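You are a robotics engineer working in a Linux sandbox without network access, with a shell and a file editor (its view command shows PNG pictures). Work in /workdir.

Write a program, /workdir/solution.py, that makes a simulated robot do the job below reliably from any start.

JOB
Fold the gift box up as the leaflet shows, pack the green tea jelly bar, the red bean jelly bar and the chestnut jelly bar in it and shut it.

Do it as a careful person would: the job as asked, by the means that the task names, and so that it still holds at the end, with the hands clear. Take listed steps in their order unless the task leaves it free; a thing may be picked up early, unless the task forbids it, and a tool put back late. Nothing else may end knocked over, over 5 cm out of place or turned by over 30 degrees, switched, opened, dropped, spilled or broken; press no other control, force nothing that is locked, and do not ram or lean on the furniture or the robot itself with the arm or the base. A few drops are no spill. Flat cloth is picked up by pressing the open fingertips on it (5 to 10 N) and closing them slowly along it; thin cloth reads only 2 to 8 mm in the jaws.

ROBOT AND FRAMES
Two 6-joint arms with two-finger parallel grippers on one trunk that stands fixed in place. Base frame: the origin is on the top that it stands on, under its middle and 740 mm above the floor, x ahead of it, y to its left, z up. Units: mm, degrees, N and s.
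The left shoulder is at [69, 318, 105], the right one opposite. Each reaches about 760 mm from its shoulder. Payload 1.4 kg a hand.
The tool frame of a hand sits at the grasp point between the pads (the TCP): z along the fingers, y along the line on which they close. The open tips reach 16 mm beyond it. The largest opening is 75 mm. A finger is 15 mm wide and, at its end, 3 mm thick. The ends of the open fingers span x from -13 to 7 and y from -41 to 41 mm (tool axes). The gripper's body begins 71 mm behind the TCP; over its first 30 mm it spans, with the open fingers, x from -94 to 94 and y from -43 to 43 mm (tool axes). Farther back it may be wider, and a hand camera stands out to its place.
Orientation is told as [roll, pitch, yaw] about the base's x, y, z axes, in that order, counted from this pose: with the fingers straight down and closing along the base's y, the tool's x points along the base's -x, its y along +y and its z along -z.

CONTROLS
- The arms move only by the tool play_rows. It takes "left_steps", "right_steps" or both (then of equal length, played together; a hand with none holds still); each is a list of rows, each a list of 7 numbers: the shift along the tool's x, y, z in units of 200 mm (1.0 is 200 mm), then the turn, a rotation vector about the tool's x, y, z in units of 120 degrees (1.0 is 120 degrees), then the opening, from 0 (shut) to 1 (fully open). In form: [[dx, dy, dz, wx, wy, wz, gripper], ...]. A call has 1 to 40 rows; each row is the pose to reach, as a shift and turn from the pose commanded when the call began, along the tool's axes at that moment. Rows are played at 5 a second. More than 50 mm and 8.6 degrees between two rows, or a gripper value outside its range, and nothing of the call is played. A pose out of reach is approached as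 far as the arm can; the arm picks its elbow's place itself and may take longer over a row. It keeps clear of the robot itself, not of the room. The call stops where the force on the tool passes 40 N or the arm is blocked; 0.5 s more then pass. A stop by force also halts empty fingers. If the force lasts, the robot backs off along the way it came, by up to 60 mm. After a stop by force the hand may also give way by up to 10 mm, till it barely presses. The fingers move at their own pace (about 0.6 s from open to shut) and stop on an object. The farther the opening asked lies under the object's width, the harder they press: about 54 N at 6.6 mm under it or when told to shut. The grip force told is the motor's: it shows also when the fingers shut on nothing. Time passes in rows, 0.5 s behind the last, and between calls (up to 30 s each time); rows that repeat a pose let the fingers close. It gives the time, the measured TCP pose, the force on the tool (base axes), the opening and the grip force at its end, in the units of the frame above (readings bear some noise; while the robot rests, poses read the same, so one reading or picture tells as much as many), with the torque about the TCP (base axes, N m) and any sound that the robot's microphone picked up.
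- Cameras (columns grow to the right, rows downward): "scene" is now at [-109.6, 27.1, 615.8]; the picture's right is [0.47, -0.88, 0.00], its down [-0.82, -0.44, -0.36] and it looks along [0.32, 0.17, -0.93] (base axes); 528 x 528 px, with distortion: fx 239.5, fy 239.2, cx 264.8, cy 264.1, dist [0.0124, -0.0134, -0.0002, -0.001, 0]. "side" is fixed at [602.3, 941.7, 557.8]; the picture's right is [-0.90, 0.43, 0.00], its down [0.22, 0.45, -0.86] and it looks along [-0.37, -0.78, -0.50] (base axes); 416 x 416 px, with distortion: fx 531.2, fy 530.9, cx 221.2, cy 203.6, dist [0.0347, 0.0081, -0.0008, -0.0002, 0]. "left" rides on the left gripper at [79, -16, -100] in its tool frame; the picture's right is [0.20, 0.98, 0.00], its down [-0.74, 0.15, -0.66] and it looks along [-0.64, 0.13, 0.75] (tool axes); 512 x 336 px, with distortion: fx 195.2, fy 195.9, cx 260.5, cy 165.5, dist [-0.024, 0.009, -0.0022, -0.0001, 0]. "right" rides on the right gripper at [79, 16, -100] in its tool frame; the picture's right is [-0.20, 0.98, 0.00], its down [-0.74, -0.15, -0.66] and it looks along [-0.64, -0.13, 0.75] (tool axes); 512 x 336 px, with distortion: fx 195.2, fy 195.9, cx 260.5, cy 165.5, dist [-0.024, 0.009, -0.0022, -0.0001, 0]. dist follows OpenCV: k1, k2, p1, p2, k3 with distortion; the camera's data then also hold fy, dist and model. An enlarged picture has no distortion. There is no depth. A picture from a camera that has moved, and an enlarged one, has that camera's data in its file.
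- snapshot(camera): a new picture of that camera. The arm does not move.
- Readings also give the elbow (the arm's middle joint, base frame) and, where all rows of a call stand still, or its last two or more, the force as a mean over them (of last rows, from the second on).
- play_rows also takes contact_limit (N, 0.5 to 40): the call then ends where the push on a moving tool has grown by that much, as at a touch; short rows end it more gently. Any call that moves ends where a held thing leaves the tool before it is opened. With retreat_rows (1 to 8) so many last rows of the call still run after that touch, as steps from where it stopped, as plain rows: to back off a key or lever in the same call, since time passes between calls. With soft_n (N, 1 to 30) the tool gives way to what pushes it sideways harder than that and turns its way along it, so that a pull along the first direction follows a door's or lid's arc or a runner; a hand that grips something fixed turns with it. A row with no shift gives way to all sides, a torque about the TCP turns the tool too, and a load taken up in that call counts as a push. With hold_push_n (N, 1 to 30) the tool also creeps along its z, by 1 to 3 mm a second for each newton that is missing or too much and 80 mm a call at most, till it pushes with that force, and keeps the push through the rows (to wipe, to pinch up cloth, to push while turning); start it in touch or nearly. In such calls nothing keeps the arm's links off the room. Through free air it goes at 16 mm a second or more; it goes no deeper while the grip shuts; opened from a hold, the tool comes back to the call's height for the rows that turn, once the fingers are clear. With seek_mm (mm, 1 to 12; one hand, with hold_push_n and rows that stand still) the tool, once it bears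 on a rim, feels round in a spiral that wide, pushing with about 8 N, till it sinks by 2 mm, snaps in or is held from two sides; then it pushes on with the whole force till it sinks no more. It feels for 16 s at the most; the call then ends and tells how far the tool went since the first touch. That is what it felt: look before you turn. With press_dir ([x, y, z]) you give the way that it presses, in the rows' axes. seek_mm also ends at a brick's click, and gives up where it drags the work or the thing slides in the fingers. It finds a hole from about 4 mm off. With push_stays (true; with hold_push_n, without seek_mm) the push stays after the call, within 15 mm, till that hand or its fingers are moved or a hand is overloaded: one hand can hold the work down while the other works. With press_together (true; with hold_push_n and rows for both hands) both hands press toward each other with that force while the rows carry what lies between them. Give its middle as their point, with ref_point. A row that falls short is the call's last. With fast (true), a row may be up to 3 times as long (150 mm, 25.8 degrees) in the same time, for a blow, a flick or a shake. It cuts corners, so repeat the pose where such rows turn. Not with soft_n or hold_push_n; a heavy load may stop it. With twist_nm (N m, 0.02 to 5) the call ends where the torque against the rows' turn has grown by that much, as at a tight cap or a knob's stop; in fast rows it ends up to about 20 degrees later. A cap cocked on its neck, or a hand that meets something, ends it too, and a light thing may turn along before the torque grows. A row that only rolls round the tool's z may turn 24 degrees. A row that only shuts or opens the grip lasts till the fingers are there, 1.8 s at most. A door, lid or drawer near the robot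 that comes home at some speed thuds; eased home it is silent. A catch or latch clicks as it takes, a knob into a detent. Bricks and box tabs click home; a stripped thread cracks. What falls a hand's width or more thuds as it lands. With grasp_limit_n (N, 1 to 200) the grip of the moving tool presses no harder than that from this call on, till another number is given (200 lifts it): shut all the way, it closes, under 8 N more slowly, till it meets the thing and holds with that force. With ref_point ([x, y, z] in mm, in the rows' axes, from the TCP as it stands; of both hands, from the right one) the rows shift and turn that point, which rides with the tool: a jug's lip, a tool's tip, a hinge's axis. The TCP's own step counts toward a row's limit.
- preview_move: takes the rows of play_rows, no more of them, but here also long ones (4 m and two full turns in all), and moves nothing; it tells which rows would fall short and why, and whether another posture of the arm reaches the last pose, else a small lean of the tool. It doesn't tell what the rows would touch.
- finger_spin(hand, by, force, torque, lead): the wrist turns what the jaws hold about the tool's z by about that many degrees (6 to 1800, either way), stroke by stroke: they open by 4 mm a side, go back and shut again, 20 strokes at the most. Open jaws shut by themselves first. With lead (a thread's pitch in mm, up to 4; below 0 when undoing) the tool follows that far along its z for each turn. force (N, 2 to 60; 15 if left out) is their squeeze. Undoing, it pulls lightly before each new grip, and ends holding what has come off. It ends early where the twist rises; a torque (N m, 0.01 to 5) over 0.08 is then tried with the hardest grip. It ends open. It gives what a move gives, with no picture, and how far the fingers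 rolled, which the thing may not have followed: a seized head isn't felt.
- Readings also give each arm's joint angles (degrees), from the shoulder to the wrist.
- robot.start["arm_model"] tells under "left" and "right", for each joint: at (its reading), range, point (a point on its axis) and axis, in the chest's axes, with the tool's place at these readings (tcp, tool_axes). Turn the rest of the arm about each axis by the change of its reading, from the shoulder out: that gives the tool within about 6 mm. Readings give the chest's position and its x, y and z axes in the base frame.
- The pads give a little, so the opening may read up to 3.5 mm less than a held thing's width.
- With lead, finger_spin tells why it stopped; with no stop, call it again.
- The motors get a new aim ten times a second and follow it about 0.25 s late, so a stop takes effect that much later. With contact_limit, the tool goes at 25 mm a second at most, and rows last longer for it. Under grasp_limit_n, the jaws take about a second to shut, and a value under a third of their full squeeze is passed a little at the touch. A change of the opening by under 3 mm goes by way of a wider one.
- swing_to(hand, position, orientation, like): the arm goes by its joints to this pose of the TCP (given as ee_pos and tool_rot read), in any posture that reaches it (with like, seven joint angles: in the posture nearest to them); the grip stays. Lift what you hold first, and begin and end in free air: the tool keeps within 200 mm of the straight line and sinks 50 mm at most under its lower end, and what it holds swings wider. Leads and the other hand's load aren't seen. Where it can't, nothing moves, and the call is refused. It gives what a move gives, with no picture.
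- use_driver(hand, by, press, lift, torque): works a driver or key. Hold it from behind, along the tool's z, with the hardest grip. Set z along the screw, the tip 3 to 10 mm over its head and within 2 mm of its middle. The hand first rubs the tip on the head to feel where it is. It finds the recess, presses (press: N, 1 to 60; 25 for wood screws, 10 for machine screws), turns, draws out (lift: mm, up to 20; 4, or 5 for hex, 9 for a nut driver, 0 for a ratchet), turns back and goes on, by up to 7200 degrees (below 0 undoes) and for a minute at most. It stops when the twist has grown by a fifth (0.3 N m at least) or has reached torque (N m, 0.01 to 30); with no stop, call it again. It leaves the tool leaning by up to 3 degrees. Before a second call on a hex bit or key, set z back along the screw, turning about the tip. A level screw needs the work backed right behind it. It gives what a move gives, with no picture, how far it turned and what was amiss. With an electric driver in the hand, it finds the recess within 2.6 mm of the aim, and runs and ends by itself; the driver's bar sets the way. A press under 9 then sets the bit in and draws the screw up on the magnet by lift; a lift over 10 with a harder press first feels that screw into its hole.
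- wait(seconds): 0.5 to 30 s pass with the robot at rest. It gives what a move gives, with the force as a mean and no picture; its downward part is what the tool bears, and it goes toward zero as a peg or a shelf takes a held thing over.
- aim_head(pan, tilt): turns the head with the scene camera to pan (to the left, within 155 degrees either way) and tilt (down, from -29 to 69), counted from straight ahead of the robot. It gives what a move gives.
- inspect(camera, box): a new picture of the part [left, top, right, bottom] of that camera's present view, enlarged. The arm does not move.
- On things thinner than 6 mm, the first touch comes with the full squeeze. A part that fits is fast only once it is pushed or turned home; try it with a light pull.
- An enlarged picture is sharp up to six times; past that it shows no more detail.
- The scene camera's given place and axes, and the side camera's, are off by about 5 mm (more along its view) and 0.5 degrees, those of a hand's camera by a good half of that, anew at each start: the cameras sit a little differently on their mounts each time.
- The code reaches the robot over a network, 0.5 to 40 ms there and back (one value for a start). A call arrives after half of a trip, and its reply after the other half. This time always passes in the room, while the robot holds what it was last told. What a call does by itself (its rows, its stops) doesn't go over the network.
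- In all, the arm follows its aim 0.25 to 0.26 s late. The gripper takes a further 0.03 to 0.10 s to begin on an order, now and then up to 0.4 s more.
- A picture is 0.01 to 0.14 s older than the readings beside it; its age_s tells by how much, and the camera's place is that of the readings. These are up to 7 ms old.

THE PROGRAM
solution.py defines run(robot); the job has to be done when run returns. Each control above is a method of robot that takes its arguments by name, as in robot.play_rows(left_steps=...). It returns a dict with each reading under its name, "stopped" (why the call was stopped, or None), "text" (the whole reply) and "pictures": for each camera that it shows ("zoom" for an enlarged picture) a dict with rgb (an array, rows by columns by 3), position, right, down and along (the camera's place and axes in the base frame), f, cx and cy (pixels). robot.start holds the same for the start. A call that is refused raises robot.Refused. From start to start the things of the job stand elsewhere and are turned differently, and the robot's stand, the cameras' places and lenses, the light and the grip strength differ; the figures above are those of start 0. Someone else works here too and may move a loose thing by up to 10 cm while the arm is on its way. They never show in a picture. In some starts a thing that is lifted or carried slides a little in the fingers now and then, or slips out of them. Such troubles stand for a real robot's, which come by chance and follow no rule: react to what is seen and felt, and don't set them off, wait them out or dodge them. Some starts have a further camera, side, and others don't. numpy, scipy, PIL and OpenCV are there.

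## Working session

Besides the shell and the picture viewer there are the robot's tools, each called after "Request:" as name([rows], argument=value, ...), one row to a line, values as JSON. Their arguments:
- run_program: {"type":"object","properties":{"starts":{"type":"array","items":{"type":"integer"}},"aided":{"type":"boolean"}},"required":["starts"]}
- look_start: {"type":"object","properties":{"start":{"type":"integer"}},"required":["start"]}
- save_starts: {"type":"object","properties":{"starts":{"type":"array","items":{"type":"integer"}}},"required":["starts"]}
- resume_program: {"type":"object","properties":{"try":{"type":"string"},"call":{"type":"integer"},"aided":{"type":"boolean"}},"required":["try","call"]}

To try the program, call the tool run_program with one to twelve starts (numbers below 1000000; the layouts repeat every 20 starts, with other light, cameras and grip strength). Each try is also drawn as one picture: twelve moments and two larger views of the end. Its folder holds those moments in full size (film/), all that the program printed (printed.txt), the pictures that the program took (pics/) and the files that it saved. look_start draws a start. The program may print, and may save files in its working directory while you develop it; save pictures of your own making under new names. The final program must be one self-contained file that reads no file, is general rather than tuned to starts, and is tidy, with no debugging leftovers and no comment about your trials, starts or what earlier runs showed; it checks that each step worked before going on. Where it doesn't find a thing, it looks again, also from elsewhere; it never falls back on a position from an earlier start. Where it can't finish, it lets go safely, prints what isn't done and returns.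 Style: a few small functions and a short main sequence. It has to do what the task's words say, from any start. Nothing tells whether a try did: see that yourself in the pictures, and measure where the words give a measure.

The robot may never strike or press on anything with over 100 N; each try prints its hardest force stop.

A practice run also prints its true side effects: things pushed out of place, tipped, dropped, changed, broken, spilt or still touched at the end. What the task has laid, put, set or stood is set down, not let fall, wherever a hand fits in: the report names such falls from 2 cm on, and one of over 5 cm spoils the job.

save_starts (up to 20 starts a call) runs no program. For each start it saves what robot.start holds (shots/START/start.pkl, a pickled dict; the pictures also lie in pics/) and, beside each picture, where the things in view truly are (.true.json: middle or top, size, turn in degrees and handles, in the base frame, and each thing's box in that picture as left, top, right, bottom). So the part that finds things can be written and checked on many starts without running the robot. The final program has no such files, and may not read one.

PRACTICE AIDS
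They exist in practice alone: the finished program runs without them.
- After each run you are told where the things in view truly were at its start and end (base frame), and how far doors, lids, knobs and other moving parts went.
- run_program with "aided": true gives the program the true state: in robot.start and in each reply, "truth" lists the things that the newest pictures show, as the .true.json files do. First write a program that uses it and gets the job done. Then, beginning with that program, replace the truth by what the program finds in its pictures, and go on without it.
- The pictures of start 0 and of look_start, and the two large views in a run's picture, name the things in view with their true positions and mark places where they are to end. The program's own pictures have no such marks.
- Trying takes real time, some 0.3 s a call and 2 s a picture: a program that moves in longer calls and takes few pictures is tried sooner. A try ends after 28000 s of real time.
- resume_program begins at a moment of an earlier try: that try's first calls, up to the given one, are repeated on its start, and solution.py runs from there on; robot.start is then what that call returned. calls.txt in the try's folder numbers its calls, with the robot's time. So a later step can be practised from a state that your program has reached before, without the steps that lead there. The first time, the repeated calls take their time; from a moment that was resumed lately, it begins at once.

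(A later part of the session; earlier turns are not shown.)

```bash
cd /workdir; cat steps.py
```

```text
from mv import *
def cs(a): return np.cos(np.radians(a)),np.sin(np.radians(a))
def hold(g,h,X,Y,N=20,lean=(-15,25),cam=90,Fxy=(0,0),via=True):
    W=lambda z,F=(0,0,0): g.box.way(h,X,Y,z,lean,cam,F=F)
    if via: g.go(**{h:[W(70),W(8)]})
    g.go(**{h:[W(0),W(-1,(*Fxy,-N))]},step=8,hold=1)
def release(g,h,up=70):
    w=g.way[h]; g.go(**{h:[w.but(F=(0,0,0)),w.but((0,0,8),F=(0,0,0))]},step=8); g.go(**{h:[g.way[h].but((0,0,up-8))]})
def front(g,h=R):
    B=g.tbox(); o=OTHER[h]
    W=lambda X,z,F=(0,0,0),lx=0,Y=22,ly=0: B.way(h,X+3,Y,z,(lx,ly),90,0,F)
    g.go(**{h:[W(114,50),W(114,4)]}); g.go(**{h:[W(114,-5,(0,0,-4))]},step=5,hold=1); g.rep('table',h)
    g.go(**{h:[W(107.5,g.tip(h)[2],(-3,0,-3)),W(103,g.tip(h)[2],(-12,0,-2))]},step=8,hold=1); g.rep('edge',h)
    X0,_,z0=g.tip(h)-A(3+51,0,0)
    def edge(a,N=12): c,s=cs(a); return W(X0+51*c,z0+51*s,(-N*c-3*s,0,-N*s+3*c))
    g.go(**{h:[edge(a) for a in (8,16,24,32)]},step=8); g.rep('lift',h)
    got=np.degrees(np.arcsin((g.tip(h)[2]-z0)/51)); g.go(**{h:[edge(32+min(12,32-got))]},step=8); g.rep('lift',h)
    g.go(**{h:[edge(24,3),W(X0+66,z0+16),W(X0+66,z0+2,lx=12,ly=8)]},step=15); g.rep('set',h)
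    if g.ang('front')<3: return
    def face(a,N=3.5,r=39):
        c,s=cs(a); lx=np.interp(a,[90,135],[20,10])
        if a<90: return W(X0+51*c,z0+min(51*s-7,39),(-np.interp(a,[20,60],[7,N]),0,np.interp(a,[20,60],[2,0])),np.interp(a,[10,50],[12,20]),ly=np.interp(a,[10,50],[8,22]))
        return W(X0+r*c,z0+2+r*s,(-N*s,0,N*c),lx,ly=22)
    g.go(**{h:[face(a) for a in (10,18,25,35,50,65,80,90,105,120)]},step=10); g.rep('face',h,o)
    g.zoom('side',B.o+A(40,0,0),150)
    for a,N in ((135,3),(142,4),(148,5),(153,7),(157,9),(160,12),(162,16),(164,20)):
        g.go(**{h:[face(a,N,44)]},step=8,hold=1); g.rep(f'press{a}',h)
        if g.ang('front')>152: break
    g.zoom('side',B.o+A(40,0,0),150)
    g.go(**{h:[face(150,3,45),face(130,2,45),face(110,1,45),face(90,0,45),W(90,45,lx=20,ly=20)]},step=12); g.rep('rest',h)
    release(g,o,25); g.go(**{o:[B.way(o,-30,40,90,(-15,25)),B.way(o,0,170,90,(0,15))]}); g.zoom('side',B.o+A(40,0,0),150); g.rep('rest')

def park(g,h,Y=170,X=0): g.go(**{h:[g.way[h].but((0,0,max(0,80-g.way[h].p[2])),F=(0,0,0)),Frame(230,0,0).way(h,X,Y+60,110,(0,20),90,g.way[h].w)]})
def tyaw(g):
    T=g.T(); t=T['giftbox']; return t['centre'][0],t['centre'][1],t['yaw']-90
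def carry(g,h,a,b,cam,v=35):
    """pinch the front wall with the box at pose a, slide it to pose b"""
    def W(p,z,w,u=58):
        F=Frame(*p); return Way(F.o+F.R@A(u,v,z),F.R@orient(0,0,cam),w)
    g.go(**{h:[W(a,85,36),W(a,22,36)]})
    g.go(**{h:[W(a,22,0)]},hold=2); g.rep('pinch',h)
    n=int(abs(b[2]-a[2])/7+1); a=np.array(a,float); b=np.array(b,float)
    g.go(**{h:[W(a+(b-a)*k/n,22,0) for k in range(1,n+1)]},hold=1); g.rep('turned',h)
    g.go(**{h:[W(b,22,36)]},hold=1); g.go(**{h:[W(b,85,36)]})
def look(g,cam='scene',half=190):
    g.zoom(cam,g.box.o+A(0,0,30),half)

def park(g,*hs):
    g.go(**{h:[g.way[h].but((0,0,max(0,80-g.way[h].p[2])),F=(0,0,0)),Frame(230,0,0).way(h,50,250,110,(0,15),150,g.way[h].w)] for h in hs})
def lidway(g,h,a,N=1.2):
    t=[-9,0,30,60,90,115,135,150]; I=lambda v: np.interp(a,t,v)
    r=I([168,168,168,150,105,65,43,43]); c,s=cs(a)
    return g.box.way(h,56+r*c+2*s,I([68,68,66,62,58,50,40,40]),r*s-2*c,(I([0,0,5,15,28,24,15,10]),I([60,60,62,60,45,30,22,20])),180,0,(-N*s,0,N*c))
def hold2(g,h,Y=45,N=22,lean=(-20,15)):
    W=lambda z,F=(0,0,0): g.box.way(h,-z*.2*(Y<100),Y+z*.27,z,lean if Y<100 else (-3,27),180 if Y<100 else 197,F=F)
    g.go(**{h:[W(85),W(8)]}); g.go(**{h:[W(0),W(-1,(0,0,-N))]},step=8,hold=1)
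def back(g,h=R):
    o=OTHER[h]; B=g.tbox()
    w=lidway(g,h,-9,0); out=w.but(B.R@A(0,SG[h]*60,0))
    g.go(**{h:[out.but(B.R@A(0,SG[h]*50,110)),out]})
    hold(g,o,-15,45,20,(-12,28)); g.rep('hold',o,h)
    g.go(**{h:[w]+[lidway(g,h,a) for a in (0,15,30,45,60)]},step=25); g.rep('60',h)
    g.go(**{h:[lidway(g,h,a,1.6) for a in (75,90,98)]},step=25,hold=1); g.rep('100',h)
    g.go(**{h:[lidway(g,h,a,0) for a in (90,75,60,45)]},step=40); g.rep('back',h)
    release(g,o,75); back2(g,h)
def back2(g,h=R):
    o=OTHER[h]; B=g.tbox(); hold2(g,o,175,24,(-15,30)); g.rep('hold',o,h)
    g.go(**{h:[lidway(g,h,a,N) for a,N in ((60,1),(75,1.3),(90,1.6),(103,2),(115,2.6),(125,3.2),(135,4))]},step=20); g.rep('135',h)
    for a,N in ((143,5),(149,6)):
        g.go(**{h:[lidway(g,h,a,N)]},step=8,hold=1); g.rep(f'press{a}',h)
    g.call('wait',seconds=14); g.rep('dwell',h)
    w=lidway(g,h,75,0).but(B.R@A(15,0,0))
    g.go(**{h:[lidway(g,h,a,0) for a in (135,115,100,90)]+[w,B.way(h,50,185,90,(15,40),180)]},step=30); g.rep('rest',h)
def earway(g,h,a,back,N=1.3,z=14):
    m=1 if back else -1; c,s=cs(a); I=lambda *v: np.interp(a,[-25,40,95],v)
    lean,cam=((-6,I(48,52,57)),182) if back else ((I(-15,-12,-14),I(35,45,54)),I(200,185,180))
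    return g.box.way(h,m*(58-42*s+5*c),93+42*c+5*s,z,lean,cam,0,(-m*N*c,-N*s,0))
def bothway(g,h,Y,w,z=16,F=0): return g.box.way(h,0,Y,z,(np.interp(Y,[60,130],[-2,-10]),np.interp(Y,[60,130],[22,35])),90,w,(0,-F,0))
def ears(g,h):
    B=g.tbox(); out=lambda w,Y,z,X=0: w.but(B.R@A(X,SG[h]*Y,z),F=(0,0,0))
    w=earway(g,h,-28,0,0); g.go(**{h:[out(w,0,80,-38),out(w,0,0,-38),w]})
    g.go(**{h:[earway(g,h,a,0) for a in (-10,10,30,50,70,85,95)]},step=20); g.rep('ear',h)
    w=earway(g,h,-28,1,0); e=out(g.way[h],75,15)
    g.go(**{h:[e,out(w,45,10),w]})
    g.go(**{h:[earway(g,h,a,1) for a in (-10,10,30,50,70,85,98)]},step=20); g.rep('ear',h)
    g.go(**{h:[out(g.way[h],70,25),bothway(g,h,150,72,70)]}); g.rep('rest',h)
    g.go(**{h:[bothway(g,h,142,72),bothway(g,h,120,70),bothway(g,h,108,48,F=1.5),bothway(g,h,90,42,F=2)]},step=15); g.rep('both',h)
    g.go(**{h:[bothway(g,h,74,48,F=1.5),bothway(g,h,64,60,F=1)]},step=10,hold=1); g.call('wait',seconds=10); g.rep('both',h)
    g.go(**{h:[bothway(g,h,64,44),bothway(g,h,70,30,68)]},step=25); g.rep('up',h)
def square(g,h):
    W=lambda z,w,F=0: g.box.way(h,0,99,z,(-3,5),90,w,(0,0,-F))
    g.go(**{h:[W(70,62),W(58,62)]}); g.go(**{h:[W(53,60,1),W(49,48,4),W(44,38,7),W(41,34,8)]},step=4,hold=2); g.rep('square',h); look(g,'side',130)
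    g.go(**{h:[W(48,34),W(75,34)]},step=15); g.go(**{h:[bothway(g,h,170,0,90)]}); g.rep('rest',h)
def sidelift(g,h):
    B=g.box; W=lambda Y,z,F=(0,0,0),ly=8: B.way(h,0,Y+3,z,(0,ly),180,0,(0,*F[1:]))
    g.go(**{h:[W(210,70),W(210,4)]}); g.go(**{h:[W(210,-5,(0,0,-4))]},step=5,hold=1); g.rep('table',h)
    z=g.tip(h)[2]; g.go(**{h:[W(202,z,(0,-2,-3)),W(198,z,(0,-4.5,-2))]},step=8,hold=1); g.rep('edge',h)
    _,Y0,z0=g.tip(h)-A(0,3+106.5,0)
    def edge(a,N=4.5): c,s=cs(a); return W(Y0+106*c,z0+106*s,(0,-N*c-1.2*s,-N*s+1.2*c),8-a*.3)
    g.go(**{h:[edge(a) for a in (4,10,17,24)]},step=8); g.rep('lift',h)
    g.go(**{h:[edge(a) for a in (30,35)]},step=8,hold=2); g.rep('lift',h)
    g.go(**{h:[edge(26,1.5),W(Y0+122,z0+35),W(Y0+122,z0+5,ly=30),W(Y0+118,z0+5,ly=54)]},step=15); g.rep('set',h)
    return Y0,z0
def raiseway(g,h,a):
    c,s=cs(a); I=lambda *v: np.interp(a,[1,15,30,50,75,100],v); r=I(96,92,89,88,88,88); N=1.3
    return g.box.way(h,I(0,0,0,0,-5,-10),96+r*c,1+r*s,(I(0,0,0,-5,-20,-24),I(54,54,50,42,36,34)),180,0,(0,-N*max(s,.4),N*c),-1)
def rollway(g,h,f):
    c,s=cs(f); I=lambda *v: np.interp(f,[20,45,90,120,150,180],v); r=I(35,36,38,40,41,41)
    return g.box.way(h,-10,93-r*s+I(5,4,1,-1,-2,-3),52+r*c+I(1,2,3,1,0,0),(-24,I(35,32,22,12,5,2)),180,I(30,52,54,44,28,7),(0,I(-2.8,-2.2,0,0,0,0),I(-1,-2.2,-3,-1.5,0,0)),-1)
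def side(g,h):
    sidelift(g,h)
    g.go(**{h:[raiseway(g,h,a) for a in (1,8,15,30,45,60)]},step=15); g.rep('raise',h); look(g,'side',130)
    g.go(**{h:[raiseway(g,h,a) for a in (75,88,100)]},step=15,hold=1); g.rep('raise',h); look(g,'scene',150)
    g.go(**{h:[rollway(g,h,f) for f in (35,50,70,90)]},step=12,hold=1); g.rep('roll90',h); look(g,'side',130); look(g,'scene',150)
    g.go(**{h:[rollway(g,h,f) for f in (105,120,135,150)]},step=10,hold=1); g.rep('roll150',h); look(g,'side',130)
    g.go(**{h:[rollway(g,h,f) for f in (165,180)]+[rollway(g,h,180).but(w=0)]},step=8,hold=3); g.rep('pinch',h); look(g,'side',130)
    w=g.box.way(h,-10,93,17,(-24,0),180,30); g.go(**{h:[w]},step=10); g.go(**{h:[w.but(g.box.R@A(-25,0,70))]}); g.rep('rest',h); look(g,'side',130); look(g,'scene',150)

def restore(g,h):
    B=g.box; W=lambda X,z,F=0: B.way(h,X,72,z,(-8,22),150,0,(F,0,0))
    g.go(**{h:[W(-85,85),W(-85,40)]}); g.go(**{h:[W(-70,40),W(-57,40,1.5)]},step=10,hold=2); g.rep('front',h)
    w=lidway(g,h,55,0); out=B.way(h,110,175,115,(8,55),180)
    g.go(**{h:[W(-80,42),W(-80,85),B.way(h,0,200,90,(0,40),170),out,w]}); g.rep('out',h)
    g.go(**{h:[lidway(g,h,a,.6) for a in (65,80,90,94)]},step=20,hold=1); g.rep('back',h)
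    g.go(**{h:[lidway(g,h,75,0),B.way(h,80,180,105,(15,48),180)]}); g.rep('rest',h)
def tilted(g,h,w,phi):
    """w turned with the box about the bottom edge on h's own side"""
    B=g.box; Q=B.R@rv([-SG[h]*phi,0,0])@B.R.T; c=B.o+B.R@A(0,SG[h]*95.5,0)
    return Way(c+Q@(w.p-c),Q@w.R,w.w,w.F if phi==0 else (0,0,0),w.pad)
def grabfront(g,h):
    W=lambda z,w,F=0: g.box.way(h,-57,60+(z-22)*.15,z,(0,25),90,w,(0,0,-F))
    g.go(**{h:[W(85,40),W(22,40)]}); g.go(**{h:[W(22,0)]},hold=2); g.go(**{h:[W(22,0,14)]},step=10,hold=1); g.rep('grab',h)
def restore(g,h):
    B=g.box; w=lidway(g,h,55,0); out=B.way(h,110,175,115,(8,55),180)
    g.go(**{h:[out,w]}); g.rep('out',h)
    g.go(**{h:[lidway(g,h,a,1.2) for a in (65,80,90,98)]},step=20,hold=2); g.rep('back',h)
    g.go(**{h:[lidway(g,h,75,0),B.way(h,80,180,105,(15,48),180)]}); g.rep('rest',h)
def side(g,h):
    o=OTHER[h]; B=g.box; w0=g.way[o]; U=lambda Y,z: B.way(h,0,Y,z,(0,54),180,0,pad=-1)
    g.go(**{h:[U(235,60),U(228,7)],o:[w0.but(F=(0,0,0)),tilted(g,o,w0,9)]},hold=1); g.rep('tilt',h,o); look(g,'side',200)
    g.go(**{h:[U(188,7)]},step=20)
    g.go(**{h:[U(186,12),raiseway(g,h,15)],o:[w0.but(F=(0,0,0)),w0]},step=10,hold=1); g.rep('down',h,o)
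    g.go(**{h:[raiseway(g,h,a) for a in (30,45,60)]},step=15); g.rep('raise',h)
    g.go(**{h:[raiseway(g,h,a) for a in (75,88,100)]},step=15,hold=1); g.rep('raise',h)
    g.go(**{h:[rollway(g,h,f) for f in (35,50,70,90,105,120,135,150,165)]},step=12,hold=1); g.rep('roll',h)
    g.go(**{h:[rollway(g,h,180),g.box.way(h,-10,93,11,(-24,2),180,0)]},step=8,hold=3); g.rep('pinch',h)
def letgo(g,h):
    w=g.way[h]; w=Way(w.p,w.R,w.w,pad=0); g.go(**{h:[w,w.but(w=30)]},step=15,hold=1); g.go(**{h:[w.but(-w.R[:,2]*70,w=30)]})
def click(g,h):
    W=lambda z,F=0: g.box.way(h,-10,92,z,(-5,0),90,0,(0,0,-F))
    g.go(**{h:[W(85),W(60)]}); g.go(**{h:[W(52,2),W(50,16)]},step=8,hold=2); g.rep('click',h); g.go(**{h:[W(56),W(85)]},step=15)
def onlid(phi,s,d,t=0):
    """(X,z) of a point s along the lid and d in front of it, lid closed by phi"""
    c,n=cs(phi); return 57-s*n-d*c,52.5+s*c-d*n
def wingway(g,h,a,s=38,d=29):
    c,n=cs(a); I=lambda *v: np.interp(a,[-20,20,55,85,120,150,180],v); t=I(8,7,6,5,4,2,1)
    X,z=onlid(I(0,10,7,2,-4,-2,0),s,d*n-t*c); N=I(0,2.5,3,3,3,2,0)
    return g.box.way(h,X,88+d*c+t*n,z,(I(8,5,0,-3,-3,-2,0),55),I(180,170,130,92,90,90,90),I(0,0,0,44,44,28,0),(-N*c,-N*n,0),-1)
def tuckway(g,h,phi,lam,w=0,d=26):
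    X,z=onlid(phi,108.5,0); c,n=cs(lam)
    w_=g.box.way(h,X-d*n,40,z+d*c,w=w); w_.R=g.box.R@rv([0,-lam,0])@orient(0,35*SG[h],90*SG[h]); return w_
def forkway(g,h,phi,s,d,w):
    X,z=onlid(phi,s,d); w_=g.box.way(h,X,25+(s-78)*.4,z,(0,0),90,w,pad=-1); w_.R=g.box.R@rv([0,-phi,0])@orient(0,32*SG[h],90*SG[h]); return w_
def shutway(g,h,phi,N=1.6,s=85):
    I=lambda *v: np.interp(phi,[-25,0,30,60,90],v); X,z=onlid(phi,s,-5); c,n=cs(phi)
    return g.box.way(h,X,55,z,(I(16,14,8,0,-5),I(58,55,40,25,15)),180,0,(-N*c,0,-N*n))
def along(w,d,**k): return w.but(-w.R[:,2]*d,F=(0,0,0),**k)
def wing(g,h):
    B=g.box; w=wingway(g,h,-20); out=w.but(B.R@A(0,SG[h]*60,20))
    g.go(**{h:[out,w]})
    for As in ((0,20,40),(55,70,85),(100,120,135,150)):
        g.go(**{h:[wingway(g,h,a) for a in As]},step=14); g.rep(f'wing{As[-1]}',h); look(g,'side',150)
    g.go(**{h:[wingway(g,h,a) for a in (165,180)]},step=10,hold=5); g.rep('pinch',h)
    w=wingway(g,h,85).but(F=(0,0,0))
    g.go(**{h:[wingway(g,h,a).but(F=(0,0,0)) for a in (150,120)]+[w,along(w,70)]},step=20); g.rep('rest',h)
def tuck(g,h):
    w=tuckway(g,h,0,15,56); g.go(**{h:[along(w,60).but(g.box.R@A(0,SG[h]*60,-20)),along(w,45),w]}); g.go(**{h:[w.but(w=0)]},hold=2); g.rep('grip',h); look(g,'side',170)
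    g.go(**{h:[tuckway(g,h,*a) for a in ((-5,35),(-20,55),(-32,65),(-42,74))]},step=15,hold=5); g.rep('bent',h); look(g,'side',170)
    g.go(**{h:[tuckway(g,h,*a) for a in ((-30,60),(-12,50))]},step=20); g.rep('back',h)
    w=g.way[h].but(w=40); g.go(**{h:[w]},hold=1); g.go(**{h:[along(w,45)]}); g.rep('rest',h); look(g,'side',170)
def fork(g,h,phi=-8):
    W=lambda *a: forkway(g,h,phi,*a)
    g.go(**{h:[along(W(132,28,70),8),W(130,28,70)]}); g.go(**{h:[W(108,28,62),W(90,26,52),W(78,20,40)]},step=14); g.rep('fork',h); look(g,'side',170)
    g.go(**{h:[W(78,2,0)]},step=10,hold=2); g.rep('pinch',h); g.go(**{h:[forkway(g,h,12,78,2,0)]},step=15); g.call('wait',seconds=12); g.rep('dwell',h)
    W=lambda *a: forkway(g,h,4,*a)
    g.go(**{h:[W(78,20,40),W(100,28,56),along(W(125,28,56),30)]},step=20); g.rep('rest',h); look(g,'side',170)
def shut(g,h):
    o=OTHER[h]; B=g.box; P=lambda z,F=0: B.way(o,-52,50,z,(-36,10),90,0,(0,0,-F))
    g.go(**{o:[P(85).but(B.R@A(-15,0,0)),P(58)]}); g.go(**{o:[P(48,3),P(46,9)]},step=8,hold=1); g.rep('stop',o)
    w=shutway(g,h,-10,0); g.go(**{h:[B.way(h,40,190,130,(10,56),150),w.but(B.R@A(0,SG[h]*100,-15)),w]})
    for As in ((0,15,30),(40,50),(60,68)):
        if As[0]==60: g.go(**{o:[P(58),P(70).but(B.R@A(-25,0,0)),B.way(o,-40,150,85,(0,20),120)]},step=20)
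        g.go(**{h:[shutway(g,h,a) for a in As]},step=15); g.rep(f'shut{As[-1]}',h); look(g,'side',170)
    g.go(**{h:[shutway(g,h,a) for a in (78,86,90)]},step=12,hold=2); g.rep('shut',h)
    g.go(**{h:[shutway(g,h,91,6)]},step=12,hold=3); g.rep('press',h)
    g.go(**{h:[along(g.way[h],70)]},step=20); g.call('wait',seconds=3); g.rep('rest',h); look(g,'side',170)
def forkway(g,h,phi,s,d,w,F=0,ly=52):
    X,z=onlid(phi,s,d); c,n=cs(phi); w_=g.box.way(h,X,15+(s-80)*.6,z,(0,0),90,w,(F*n,0,-F*c),pad=-1); w_.R=g.box.R@rv([0,-phi,0])@orient(0,ly*SG[h],90*SG[h]); return w_
def fork(g,h,phi=-10):
    W=lambda *a: forkway(g,h,phi,*a)
    g.go(**{h:[W(160,40,70).but(g.box.R@A(0,SG[h]*40,0)),W(155,22,70),W(140,22,70)]}); g.go(**{h:[W(120,27,66),W(108,30,62)]},step=14); g.rep('fork',h); look(g,'side',170)
    g.go(**{h:[W(90,26,52),W(80,18,38)]},step=14); g.rep('fork',h)
    g.go(**{h:[W(80,2,0)]},step=10,hold=2); g.rep('pinch',h)
def lower(g,h):
    g.go(**{h:[forkway(g,h,p,80,2,0,5) for p in (0,10,20,30,40,50,60,66)]},step=15); g.rep('lower',h); look(g,'side',170); g.call('wait',seconds=10); g.rep('dwell',h)
    W=lambda *a: forkway(g,h,38,*a)
    g.go(**{h:[forkway(g,h,52,80,2,0,2),W(80,2,0)]},step=15); g.rep('back',h)
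    g.go(**{h:[W(80,18,38),W(92,27,52),W(110,30,60),W(125,30,60),along(W(125,30,60),40)]},step=20); g.rep('rest',h); look(g,'side',170)
def shutway(g,h,phi,N=1.8,s=85):
    I=lambda *v: np.interp(phi,[0,30,60,90],v); X,z=onlid(phi,s,-3); c,n=cs(phi); T=.4*N*(phi<70)
    return g.box.way(h,X,20,z,(I(14,8,0,-5),I(55,40,25,15)),180,0,(-N*c+T*n,0,-N*n-T*c))
def shut(g,h):
    B=g.box
    w=shutway(g,h,20,0); g.go(**{h:[w.but(B.R@A(-10,SG[h]*110,20)),w.but(B.R@A(0,SG[h]*20,10)),w]})
    for As in ((30,40),(50,60),(68,76)):
        g.go(**{h:[shutway(g,h,a) for a in As]},step=15); g.rep(f'shut{As[-1]}',h); look(g,'side',170)
    g.go(**{h:[shutway(g,h,a) for a in (84,90)]},step=12,hold=2); g.rep('shut',h)
    g.go(**{h:[shutway(g,h,91,7)]},step=12,hold=3); g.rep('press',h)
    g.go(**{h:[along(g.way[h],70)]},step=20); g.call('wait',seconds=3); g.rep('rest',h); look(g,'side',170)
def fork(g,h,phi=-19):
    W=lambda *a: forkway(g,h,phi,*a)
    g.go(**{h:[W(160,40,70).but(g.box.R@A(0,SG[h]*40,0)),W(152,20,60),W(138,20,60)]}); g.go(**{h:[W(120,27,56),W(108,30,56)]},step=14); g.rep('fork',h); look(g,'side',170)
    g.go(**{h:[W(90,26,50),W(80,18,38)]},step=14); g.rep('fork',h)
    g.go(**{h:[W(80,2,0)]},step=10,hold=2); g.rep('pinch',h)
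def lower(g,h):
    g.go(**{h:[forkway(g,h,p,80,2,0,2) for p in (0,10,20,30,40,50,58)]},step=15); g.rep('lower',h); look(g,'side',170); g.call('wait',seconds=10); g.rep('dwell',h)
    W=lambda *a: forkway(g,h,32,*a)
    g.go(**{h:[forkway(g,h,46,80,2,0,1),W(80,2,0)]},step=15); g.rep('back',h)
    g.go(**{h:[W(80,18,38),W(92,27,52),W(110,30,60),W(125,30,60),along(W(125,30,60),40)]},step=20); g.rep('rest',h); look(g,'side',170)
def lidpose(g,h,phi,s,d,Y,lam,ly,w=0,pad=0,F=(0,0,0)):
    X,z=onlid(phi,s,d); w_=g.box.way(h,X,Y,z,w=w,pad=pad,F=F); w_.R=g.box.R@rv([0,-lam,0])@orient(0,ly*SG[h],90*SG[h]); return w_
def tuckway(g,h,phi,th,w=0,Y=58,r=32):
    c,n=cs(th); return lidpose(g,h,phi,108.5+r*c,r*n,Y,phi+th,75,w)
def forkway(g,h,phi,s,d,w,F=0):
    c,n=cs(phi); return lidpose(g,h,phi,s,d,max(35,35+(s-110)*.8),phi,62,w,-1,(F*n,0,-F*c))
def tuck(g,h):
    w=tuckway(g,h,-2,0,56); g.go(**{h:[along(w,110).but((0,0,-40)),along(w,50),w]}); g.go(**{h:[w.but(w=0)]},hold=2); g.rep('grip',h); look(g,'side',170)
    g.go(**{h:[tuckway(g,h,*a) for a in ((-2,30),(-3,60),(-4,90),(-5,120),(-5,140),(-5,156))]},step=15,hold=5); g.rep('bent',h); look(g,'side',170)
    g.go(**{h:[tuckway(g,h,*a) for a in ((-3,130),(0,105),(0,85))]},step=20); g.rep('back',h)
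    w=g.way[h].but(w=34); g.go(**{h:[w]},hold=1); g.go(**{h:[along(w,50)]}); g.rep('rest',h)
def fork(g,h,phi=0):
    W=lambda *a: forkway(g,h,phi,*a)
    g.go(**{h:[along(W(140,30,60),30),W(135,30,60)]}); g.go(**{h:[W(108,30,58),W(92,26,50)]},step=14); g.rep('fork',h); look(g,'side',170)
    g.go(**{h:[W(80,18,38),W(78,2,0)]},step=12,hold=2); g.rep('pinch',h); g.call('wait',seconds=12)
    g.go(**{h:[W(80,18,38),W(92,27,52),W(110,30,60),W(125,30,60),along(W(125,30,60),40)]},step=20); g.rep('rest',h); look(g,'side',170)
def wingway(g,h,a,s=36,d=27):
    c,n=cs(a); I=lambda *v: np.interp(a,[-20,20,55,85,120,150,180],v); t=I(8,7,6,5,4,2,1)
    X,z=onlid(I(0,10,7,2,-4,-2,0),s,d*n-t*c); N=I(0,2.5,3,3,3,2,0)
    return g.box.way(h,X,88+d*c+t*n,z,(I(8,5,0,-3,-3,-2,0),I(55,55,62,70,70,70,70)),I(180,170,130,92,90,90,90),I(0,0,0,44,44,28,0),(-N*c,-N*n,0),-1)
def wing(g,h):
    B=g.box; w=wingway(g,h,-20); out=w.but(B.R@A(0,SG[h]*60,20))
    g.go(**{h:[out,w]})
    for As in ((0,20,40,55,70,85),(100,120,135,150)):
        g.go(**{h:[wingway(g,h,a) for a in As]},step=14); g.rep(f'wing{As[-1]}',h)
    g.go(**{h:[wingway(g,h,a) for a in (165,180)]},step=10,hold=5); g.rep('pinch',h)
    w=wingway(g,h,85).but(F=(0,0,0))
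    g.go(**{h:[wingway(g,h,a).but(F=(0,0,0)) for a in (150,120)]+[w,along(w,70)]},step=20); g.rep('rest',h)
def tuckway(g,h,phi,th,w=0,Y=56,r=32):
    c,n=cs(th); return lidpose(g,h,phi,108.5+r*c,r*n,Y,phi+th,62,w)
def tuck(g,h):
    w=tuckway(g,h,-2,0,56); g.go(**{h:[along(w,100).but((0,0,-60)),along(w,50),w]}); g.go(**{h:[w.but(w=0)]},hold=2); g.rep('grip',h)
    g.go(**{h:[tuckway(g,h,*a) for a in ((-8,30),(-18,60),(-30,90),(-42,120),(-52,141))]},step=15,hold=15); g.rep('bent',h); look(g,'side',170)
    g.go(**{h:[tuckway(g,h,*a) for a in ((-35,115),(-15,90),(5,78),(20,72))]},step=20); g.rep('fwd',h)
    g.go(**{h:[tuckway(g,h,2,76)]},step=20); g.rep('back',h)
    w=g.way[h].but(w=34); g.go(**{h:[w]},hold=1); g.go(**{h:[along(w,50)]}); g.rep('rest',h)
def fork(g,h,phi=2):
    W=lambda *a: forkway(g,h,phi,*a)
    g.go(**{h:[along(W(140,30,60),30),W(135,28,60)]}); g.go(**{h:[W(108,30,58),W(92,27,50)]},step=14); g.rep('fork',h); look(g,'side',170)
    g.go(**{h:[W(80,18,38),W(78,2,0)]},step=12,hold=2); g.rep('pinch',h); g.call('wait',seconds=12)
    g.go(**{h:[W(80,18,38),W(92,27,52),W(110,30,60),W(125,30,60),along(W(125,30,60),40)]},step=20); g.rep('rest',h); look(g,'side',170)
def tuck(g,h):
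    w=tuckway(g,h,-2,0,56); g.go(**{h:[along(w,100).but((0,0,-60)),along(w,50),w]}); g.go(**{h:[w.but(w=0)]},hold=2); g.rep('grip',h)
    g.go(**{h:[tuckway(g,h,*a) for a in ((-8,30),(-18,60),(-30,90),(-42,120),(-52,141))]},step=15,hold=15); g.rep('bent',h); look(g,'side',170)
    g.go(**{h:[tuckway(g,h,*a) for a in ((-38,115),(-24,92),(-12,76))]},step=20); g.rep('back',h)
    w=g.way[h].but(w=34); g.go(**{h:[w]},hold=1); g.go(**{h:[along(w,50)]}); g.rep('rest',h)
def fork(g,h,phi=-13):
    W=lambda *a: forkway(g,h,phi,*a)
    g.go(**{h:[along(W(140,30,60),30),W(135,28,60)]}); g.go(**{h:[W(108,32,58),W(92,28,50)]},step=14); g.rep('fork',h); look(g,'side',170)
    g.go(**{h:[W(80,18,38),W(78,2,0)]},step=12,hold=2); g.rep('pinch',h)
    g.go(**{h:[forkway(g,h,p,78,2,0) for p in (0,10,22)]},step=15); g.call('wait',seconds=10); g.rep('fwd',h)
    W=lambda *a: forkway(g,h,0,*a)
    g.go(**{h:[W(78,2,0),W(80,18,38),W(92,27,52),W(110,30,60),W(125,30,60),along(W(125,30,60),40)]},step=20); g.rep('rest',h); look(g,'side',170)
def lidang(g):
    g.zoom('scene',g.box.o+g.box.R@A(80,0,110),70); t=g.T()['lid']; c=g.box.local(L,np.array(t['centre'])); g.rep('lid'); print(c)
    return np.degrees(np.arctan2(57-c[0],c[2]-52.5))
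def shutway(g,h,phi,N=1.8,s=88):
    I=lambda *v: np.interp(phi,[0,30,60,90],v); X,z=onlid(phi,s,-3); c,n=cs(phi); T=.4*N*(phi<70)
    return g.box.way(h,X,15,z,(I(14,8,0,-5),I(55,40,25,15)),180,0,(-N*c+T*n,0,-N*n-T*c))
def lidang(g):
    g.zoom('scene',g.box.o+g.box.R@A(80,0,110),70); T=g.T(); t=T.get('lid') or next(T[n] for n in ('Llidwing','Rlidwing') if n in T and T[n]['now']<20); c=g.box.local(L,np.array(t['centre'])); g.rep('lid')
    return np.degrees(np.arctan2(57-c[0],c[2]-52.5))
def forkway(g,h,phi,s,d,w,F=0):
    c,n=cs(phi); return lidpose(g,h,phi,s,d,15+(s-80)*.6,phi,52,w,-1,(F*n,0,-F*c))
def fork(g,h,phi):
    W=lambda *a: forkway(g,h,phi,*a)
    g.go(**{h:[along(W(135,30,60),30).but(g.box.R@A(0,SG[h]*60,-20)),W(132,28,60)]}); g.go(**{h:[W(108,32,58),W(92,28,50)]},step=14); g.rep('fork',h)
    g.go(**{h:[W(80,18,38),W(80,2,0)]},step=12,hold=2); g.rep('pinch',h)
def shutway(g,h,phi,N=1.8,s=88):
    I=lambda *v: np.interp(phi,[0,30,60,90],v); X,z=onlid(phi,s,-3); c,n=cs(phi); T=.3*N*(phi<70)
    return g.box.way(h,X,0,z,(I(16,14,10,5),I(55,42,36,34)),165,0,(-N*c+T*n,0,-N*n-T*c))
def shut(g,h):
    B=g.box; o=OTHER[h]; P=lambda X,z,F=0: B.way(o,X,5,z,(-32,30),90,0,(F,0,0))
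    w=shutway(g,h,20,0); g.go(**{h:[w.but(B.R@A(-10,SG[h]*110,20)),w.but(B.R@A(0,SG[h]*20,10)),w]})
    g.go(**{o:[P(-85,80).but(B.R@A(0,SG[o]*70,0)),P(-80,28),P(-63,25,1)]})
    for As in ((30,40),(50,60),(68,76)):
        g.go(**{h:[shutway(g,h,a) for a in As]},step=15); g.rep(f'shut{As[-1]}',h,o)
    g.go(**{h:[shutway(g,h,a) for a in (84,90)]},step=12,hold=2); g.rep('shut',h)
    g.go(**{h:[shutway(g,h,91,9)]},step=12,hold=3); g.rep('press',h); look(g,'side',170)
    g.go(**{h:[along(g.way[h],70)]},step=20); g.call('wait',seconds=3); g.rep('rest',h); look(g,'side',170)
def tuckway(g,h,phi,th,w=0,Y=15,r=28):
    c,n=cs(th); return lidpose(g,h,phi,109.5+r*c,r*n,Y,phi+th,38,w)
def tuck(g,h):
    w=tuckway(g,h,-2,4,56); g.go(**{h:[along(w,70).but(g.box.R@A(0,SG[h]*70,-25)),along(w,40),w]}); g.go(**{h:[w.but(w=0)]},hold=2); g.rep('grip',h)
    g.go(**{h:[tuckway(g,h,*a) for a in ((-8,30),(-18,60),(-30,90),(-42,118),(-52,137))]},step=15,hold=10); g.rep('bent',h)
    g.go(**{h:[tuckway(g,h,*a) for a in ((-40,112),(-30,90),(-21,73))]},step=20); g.rep('back',h)
    w=g.way[h].but(w=34); g.go(**{h:[w]},hold=1); g.go(**{h:[along(w,50)]}); g.rep('rest',h)
def nest(g,h,phi,th,up=0,gap=0,N=3.5,r=30,ly=45):
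    """near finger on the tuck, far finger on the lid"""
    c,n=cs(th); lam=np.interp(phi,[-25,15,75],[-8,-10,36]); s,d=110.5+r*c+1.5*n,r*n-1.5*c; lc,ln=cs(lam-phi); tc,tn=cs(phi+th); pc,pn=cs(phi); M=1.3*(phi>10)
    return lidpose(g,h,phi,s+(5+up)*lc,d+(5+up)*ln,5,lam,ly,(d+1.5)/lc+gap,-1,(-N*tc-M*pc,0,-N*tn-M*pn))
def shut(g,h,phi):
    B=g.box; o=OTHER[h]; w=nest(g,h,phi,73,22,25,0)
    g.go(**{h:[w.but(B.R@A(-30,SG[h]*30,15)),w]})
    g.go(**{h:[nest(g,h,phi,73,0,22,.5),nest(g,h,phi+10,84,0,18,2),nest(g,h,phi+20,98,0,12),nest(g,h,5,110,0,6)]},step=12); g.rep('hook',h); look(g,'side',170)
    letgo(g,o); P=lambda X,Y,z,F=0: B.way(o,X,Y,z,(4,58),180,0,(-F,0,0))
    g.go(**{h:[nest(g,h,15,114)],o:[B.way(o,0,190,90,(0,35),150),P(80,140,50),P(76,30,26),P(60,25,24,2)]}); g.rep('stop',h,o)
    for As in ((28,40),(50,58),(66,75)):
        g.go(**{h:[nest(g,h,a,116) for a in As]},step=12); g.rep(f'shut{As[-1]}',h,o); look(g,'side',170)
    far=lambda phi,w,lam,N: lidpose(g,h,phi,82,-5,5,lam,40,w,1,(0,0,-N))
    w=g.way[h]; g.way[h]=Way(w.p+w.R@A(0,SG[h]*w.w,0),w.R,w.w,w.F,SG[h])
    g.go(**{h:[far(78,55,30,1.5),far(85,64,22,2),far(91,66,18,4)]},step=10,hold=2); g.rep('home',h); look(g,'side',170); g.call('wait',seconds=6)
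    g.go(**{h:[along(g.way[h],60)],o:[P(76,30,26),P(80,140,50)]},step=20); g.call('wait',seconds=5); g.rep('rest',h); look(g,'side',170)
def shift(g,h,d):
    w=g.way[h]; u=w.but(F=(0,0,0)); g.go(**{h:[u,u.but(d),w.but(d)]},step=15,hold=1)
def shut(g,h,phi):
    B=g.box; o=OTHER[h]; w=nest(g,h,phi,73,22,25,0)
    g.go(**{h:[w.but(B.R@A(-30,SG[h]*30,15)),w]})
    g.go(**{h:[nest(g,h,phi,73,0,22,.5),nest(g,h,phi+10,84,0,18,2),nest(g,h,phi+20,98,0,12),nest(g,h,5,110,0,6)]},step=12); g.rep('hook',h)
    letgo(g,o); P=lambda X,Y,z,F=0: B.way(o,X,Y+15,z,(6,56),182,0,(0,0,-F))
    g.go(**{h:[nest(g,h,12,112)],o:[B.way(o,0,190,90,(0,35),150),P(85,140,50),P(82,15,16),P(68,10,12)]}); g.go(**{o:[P(67,10,4),P(67,10,2,10)]},step=10,hold=1); g.rep('stop',h,o)
    for As in ((28,40),(50,58),(66,75)):
        g.go(**{h:[nest(g,h,a,114) for a in As]},step=12); g.rep(f'shut{As[-1]}',h,o); look(g,'side',170)
    far=lambda phi,w,lam,N: lidpose(g,h,phi,76,-5,5,lam,40,w,1,(0,0,-N))
    w=g.way[h]; g.way[h]=Way(w.p+w.R@A(0,SG[h]*w.w,0),w.R,w.w,w.F,SG[h])
    g.go(**{h:[far(76,42,15,1.5),far(79,62,6,2)]},step=10); g.rep('open',h)
    g.go(**{h:[far(85,70,4,2),far(91,70,4,4)]},step=10,hold=2); g.rep('home',h); look(g,'side',170); g.call('wait',seconds=6)
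    g.go(**{h:[along(g.way[h],60)],o:[P(67,10,6),P(82,15,16),P(85,140,50)]},step=20); g.call('wait',seconds=15); g.rep('rest',h); look(g,'side',170)
```

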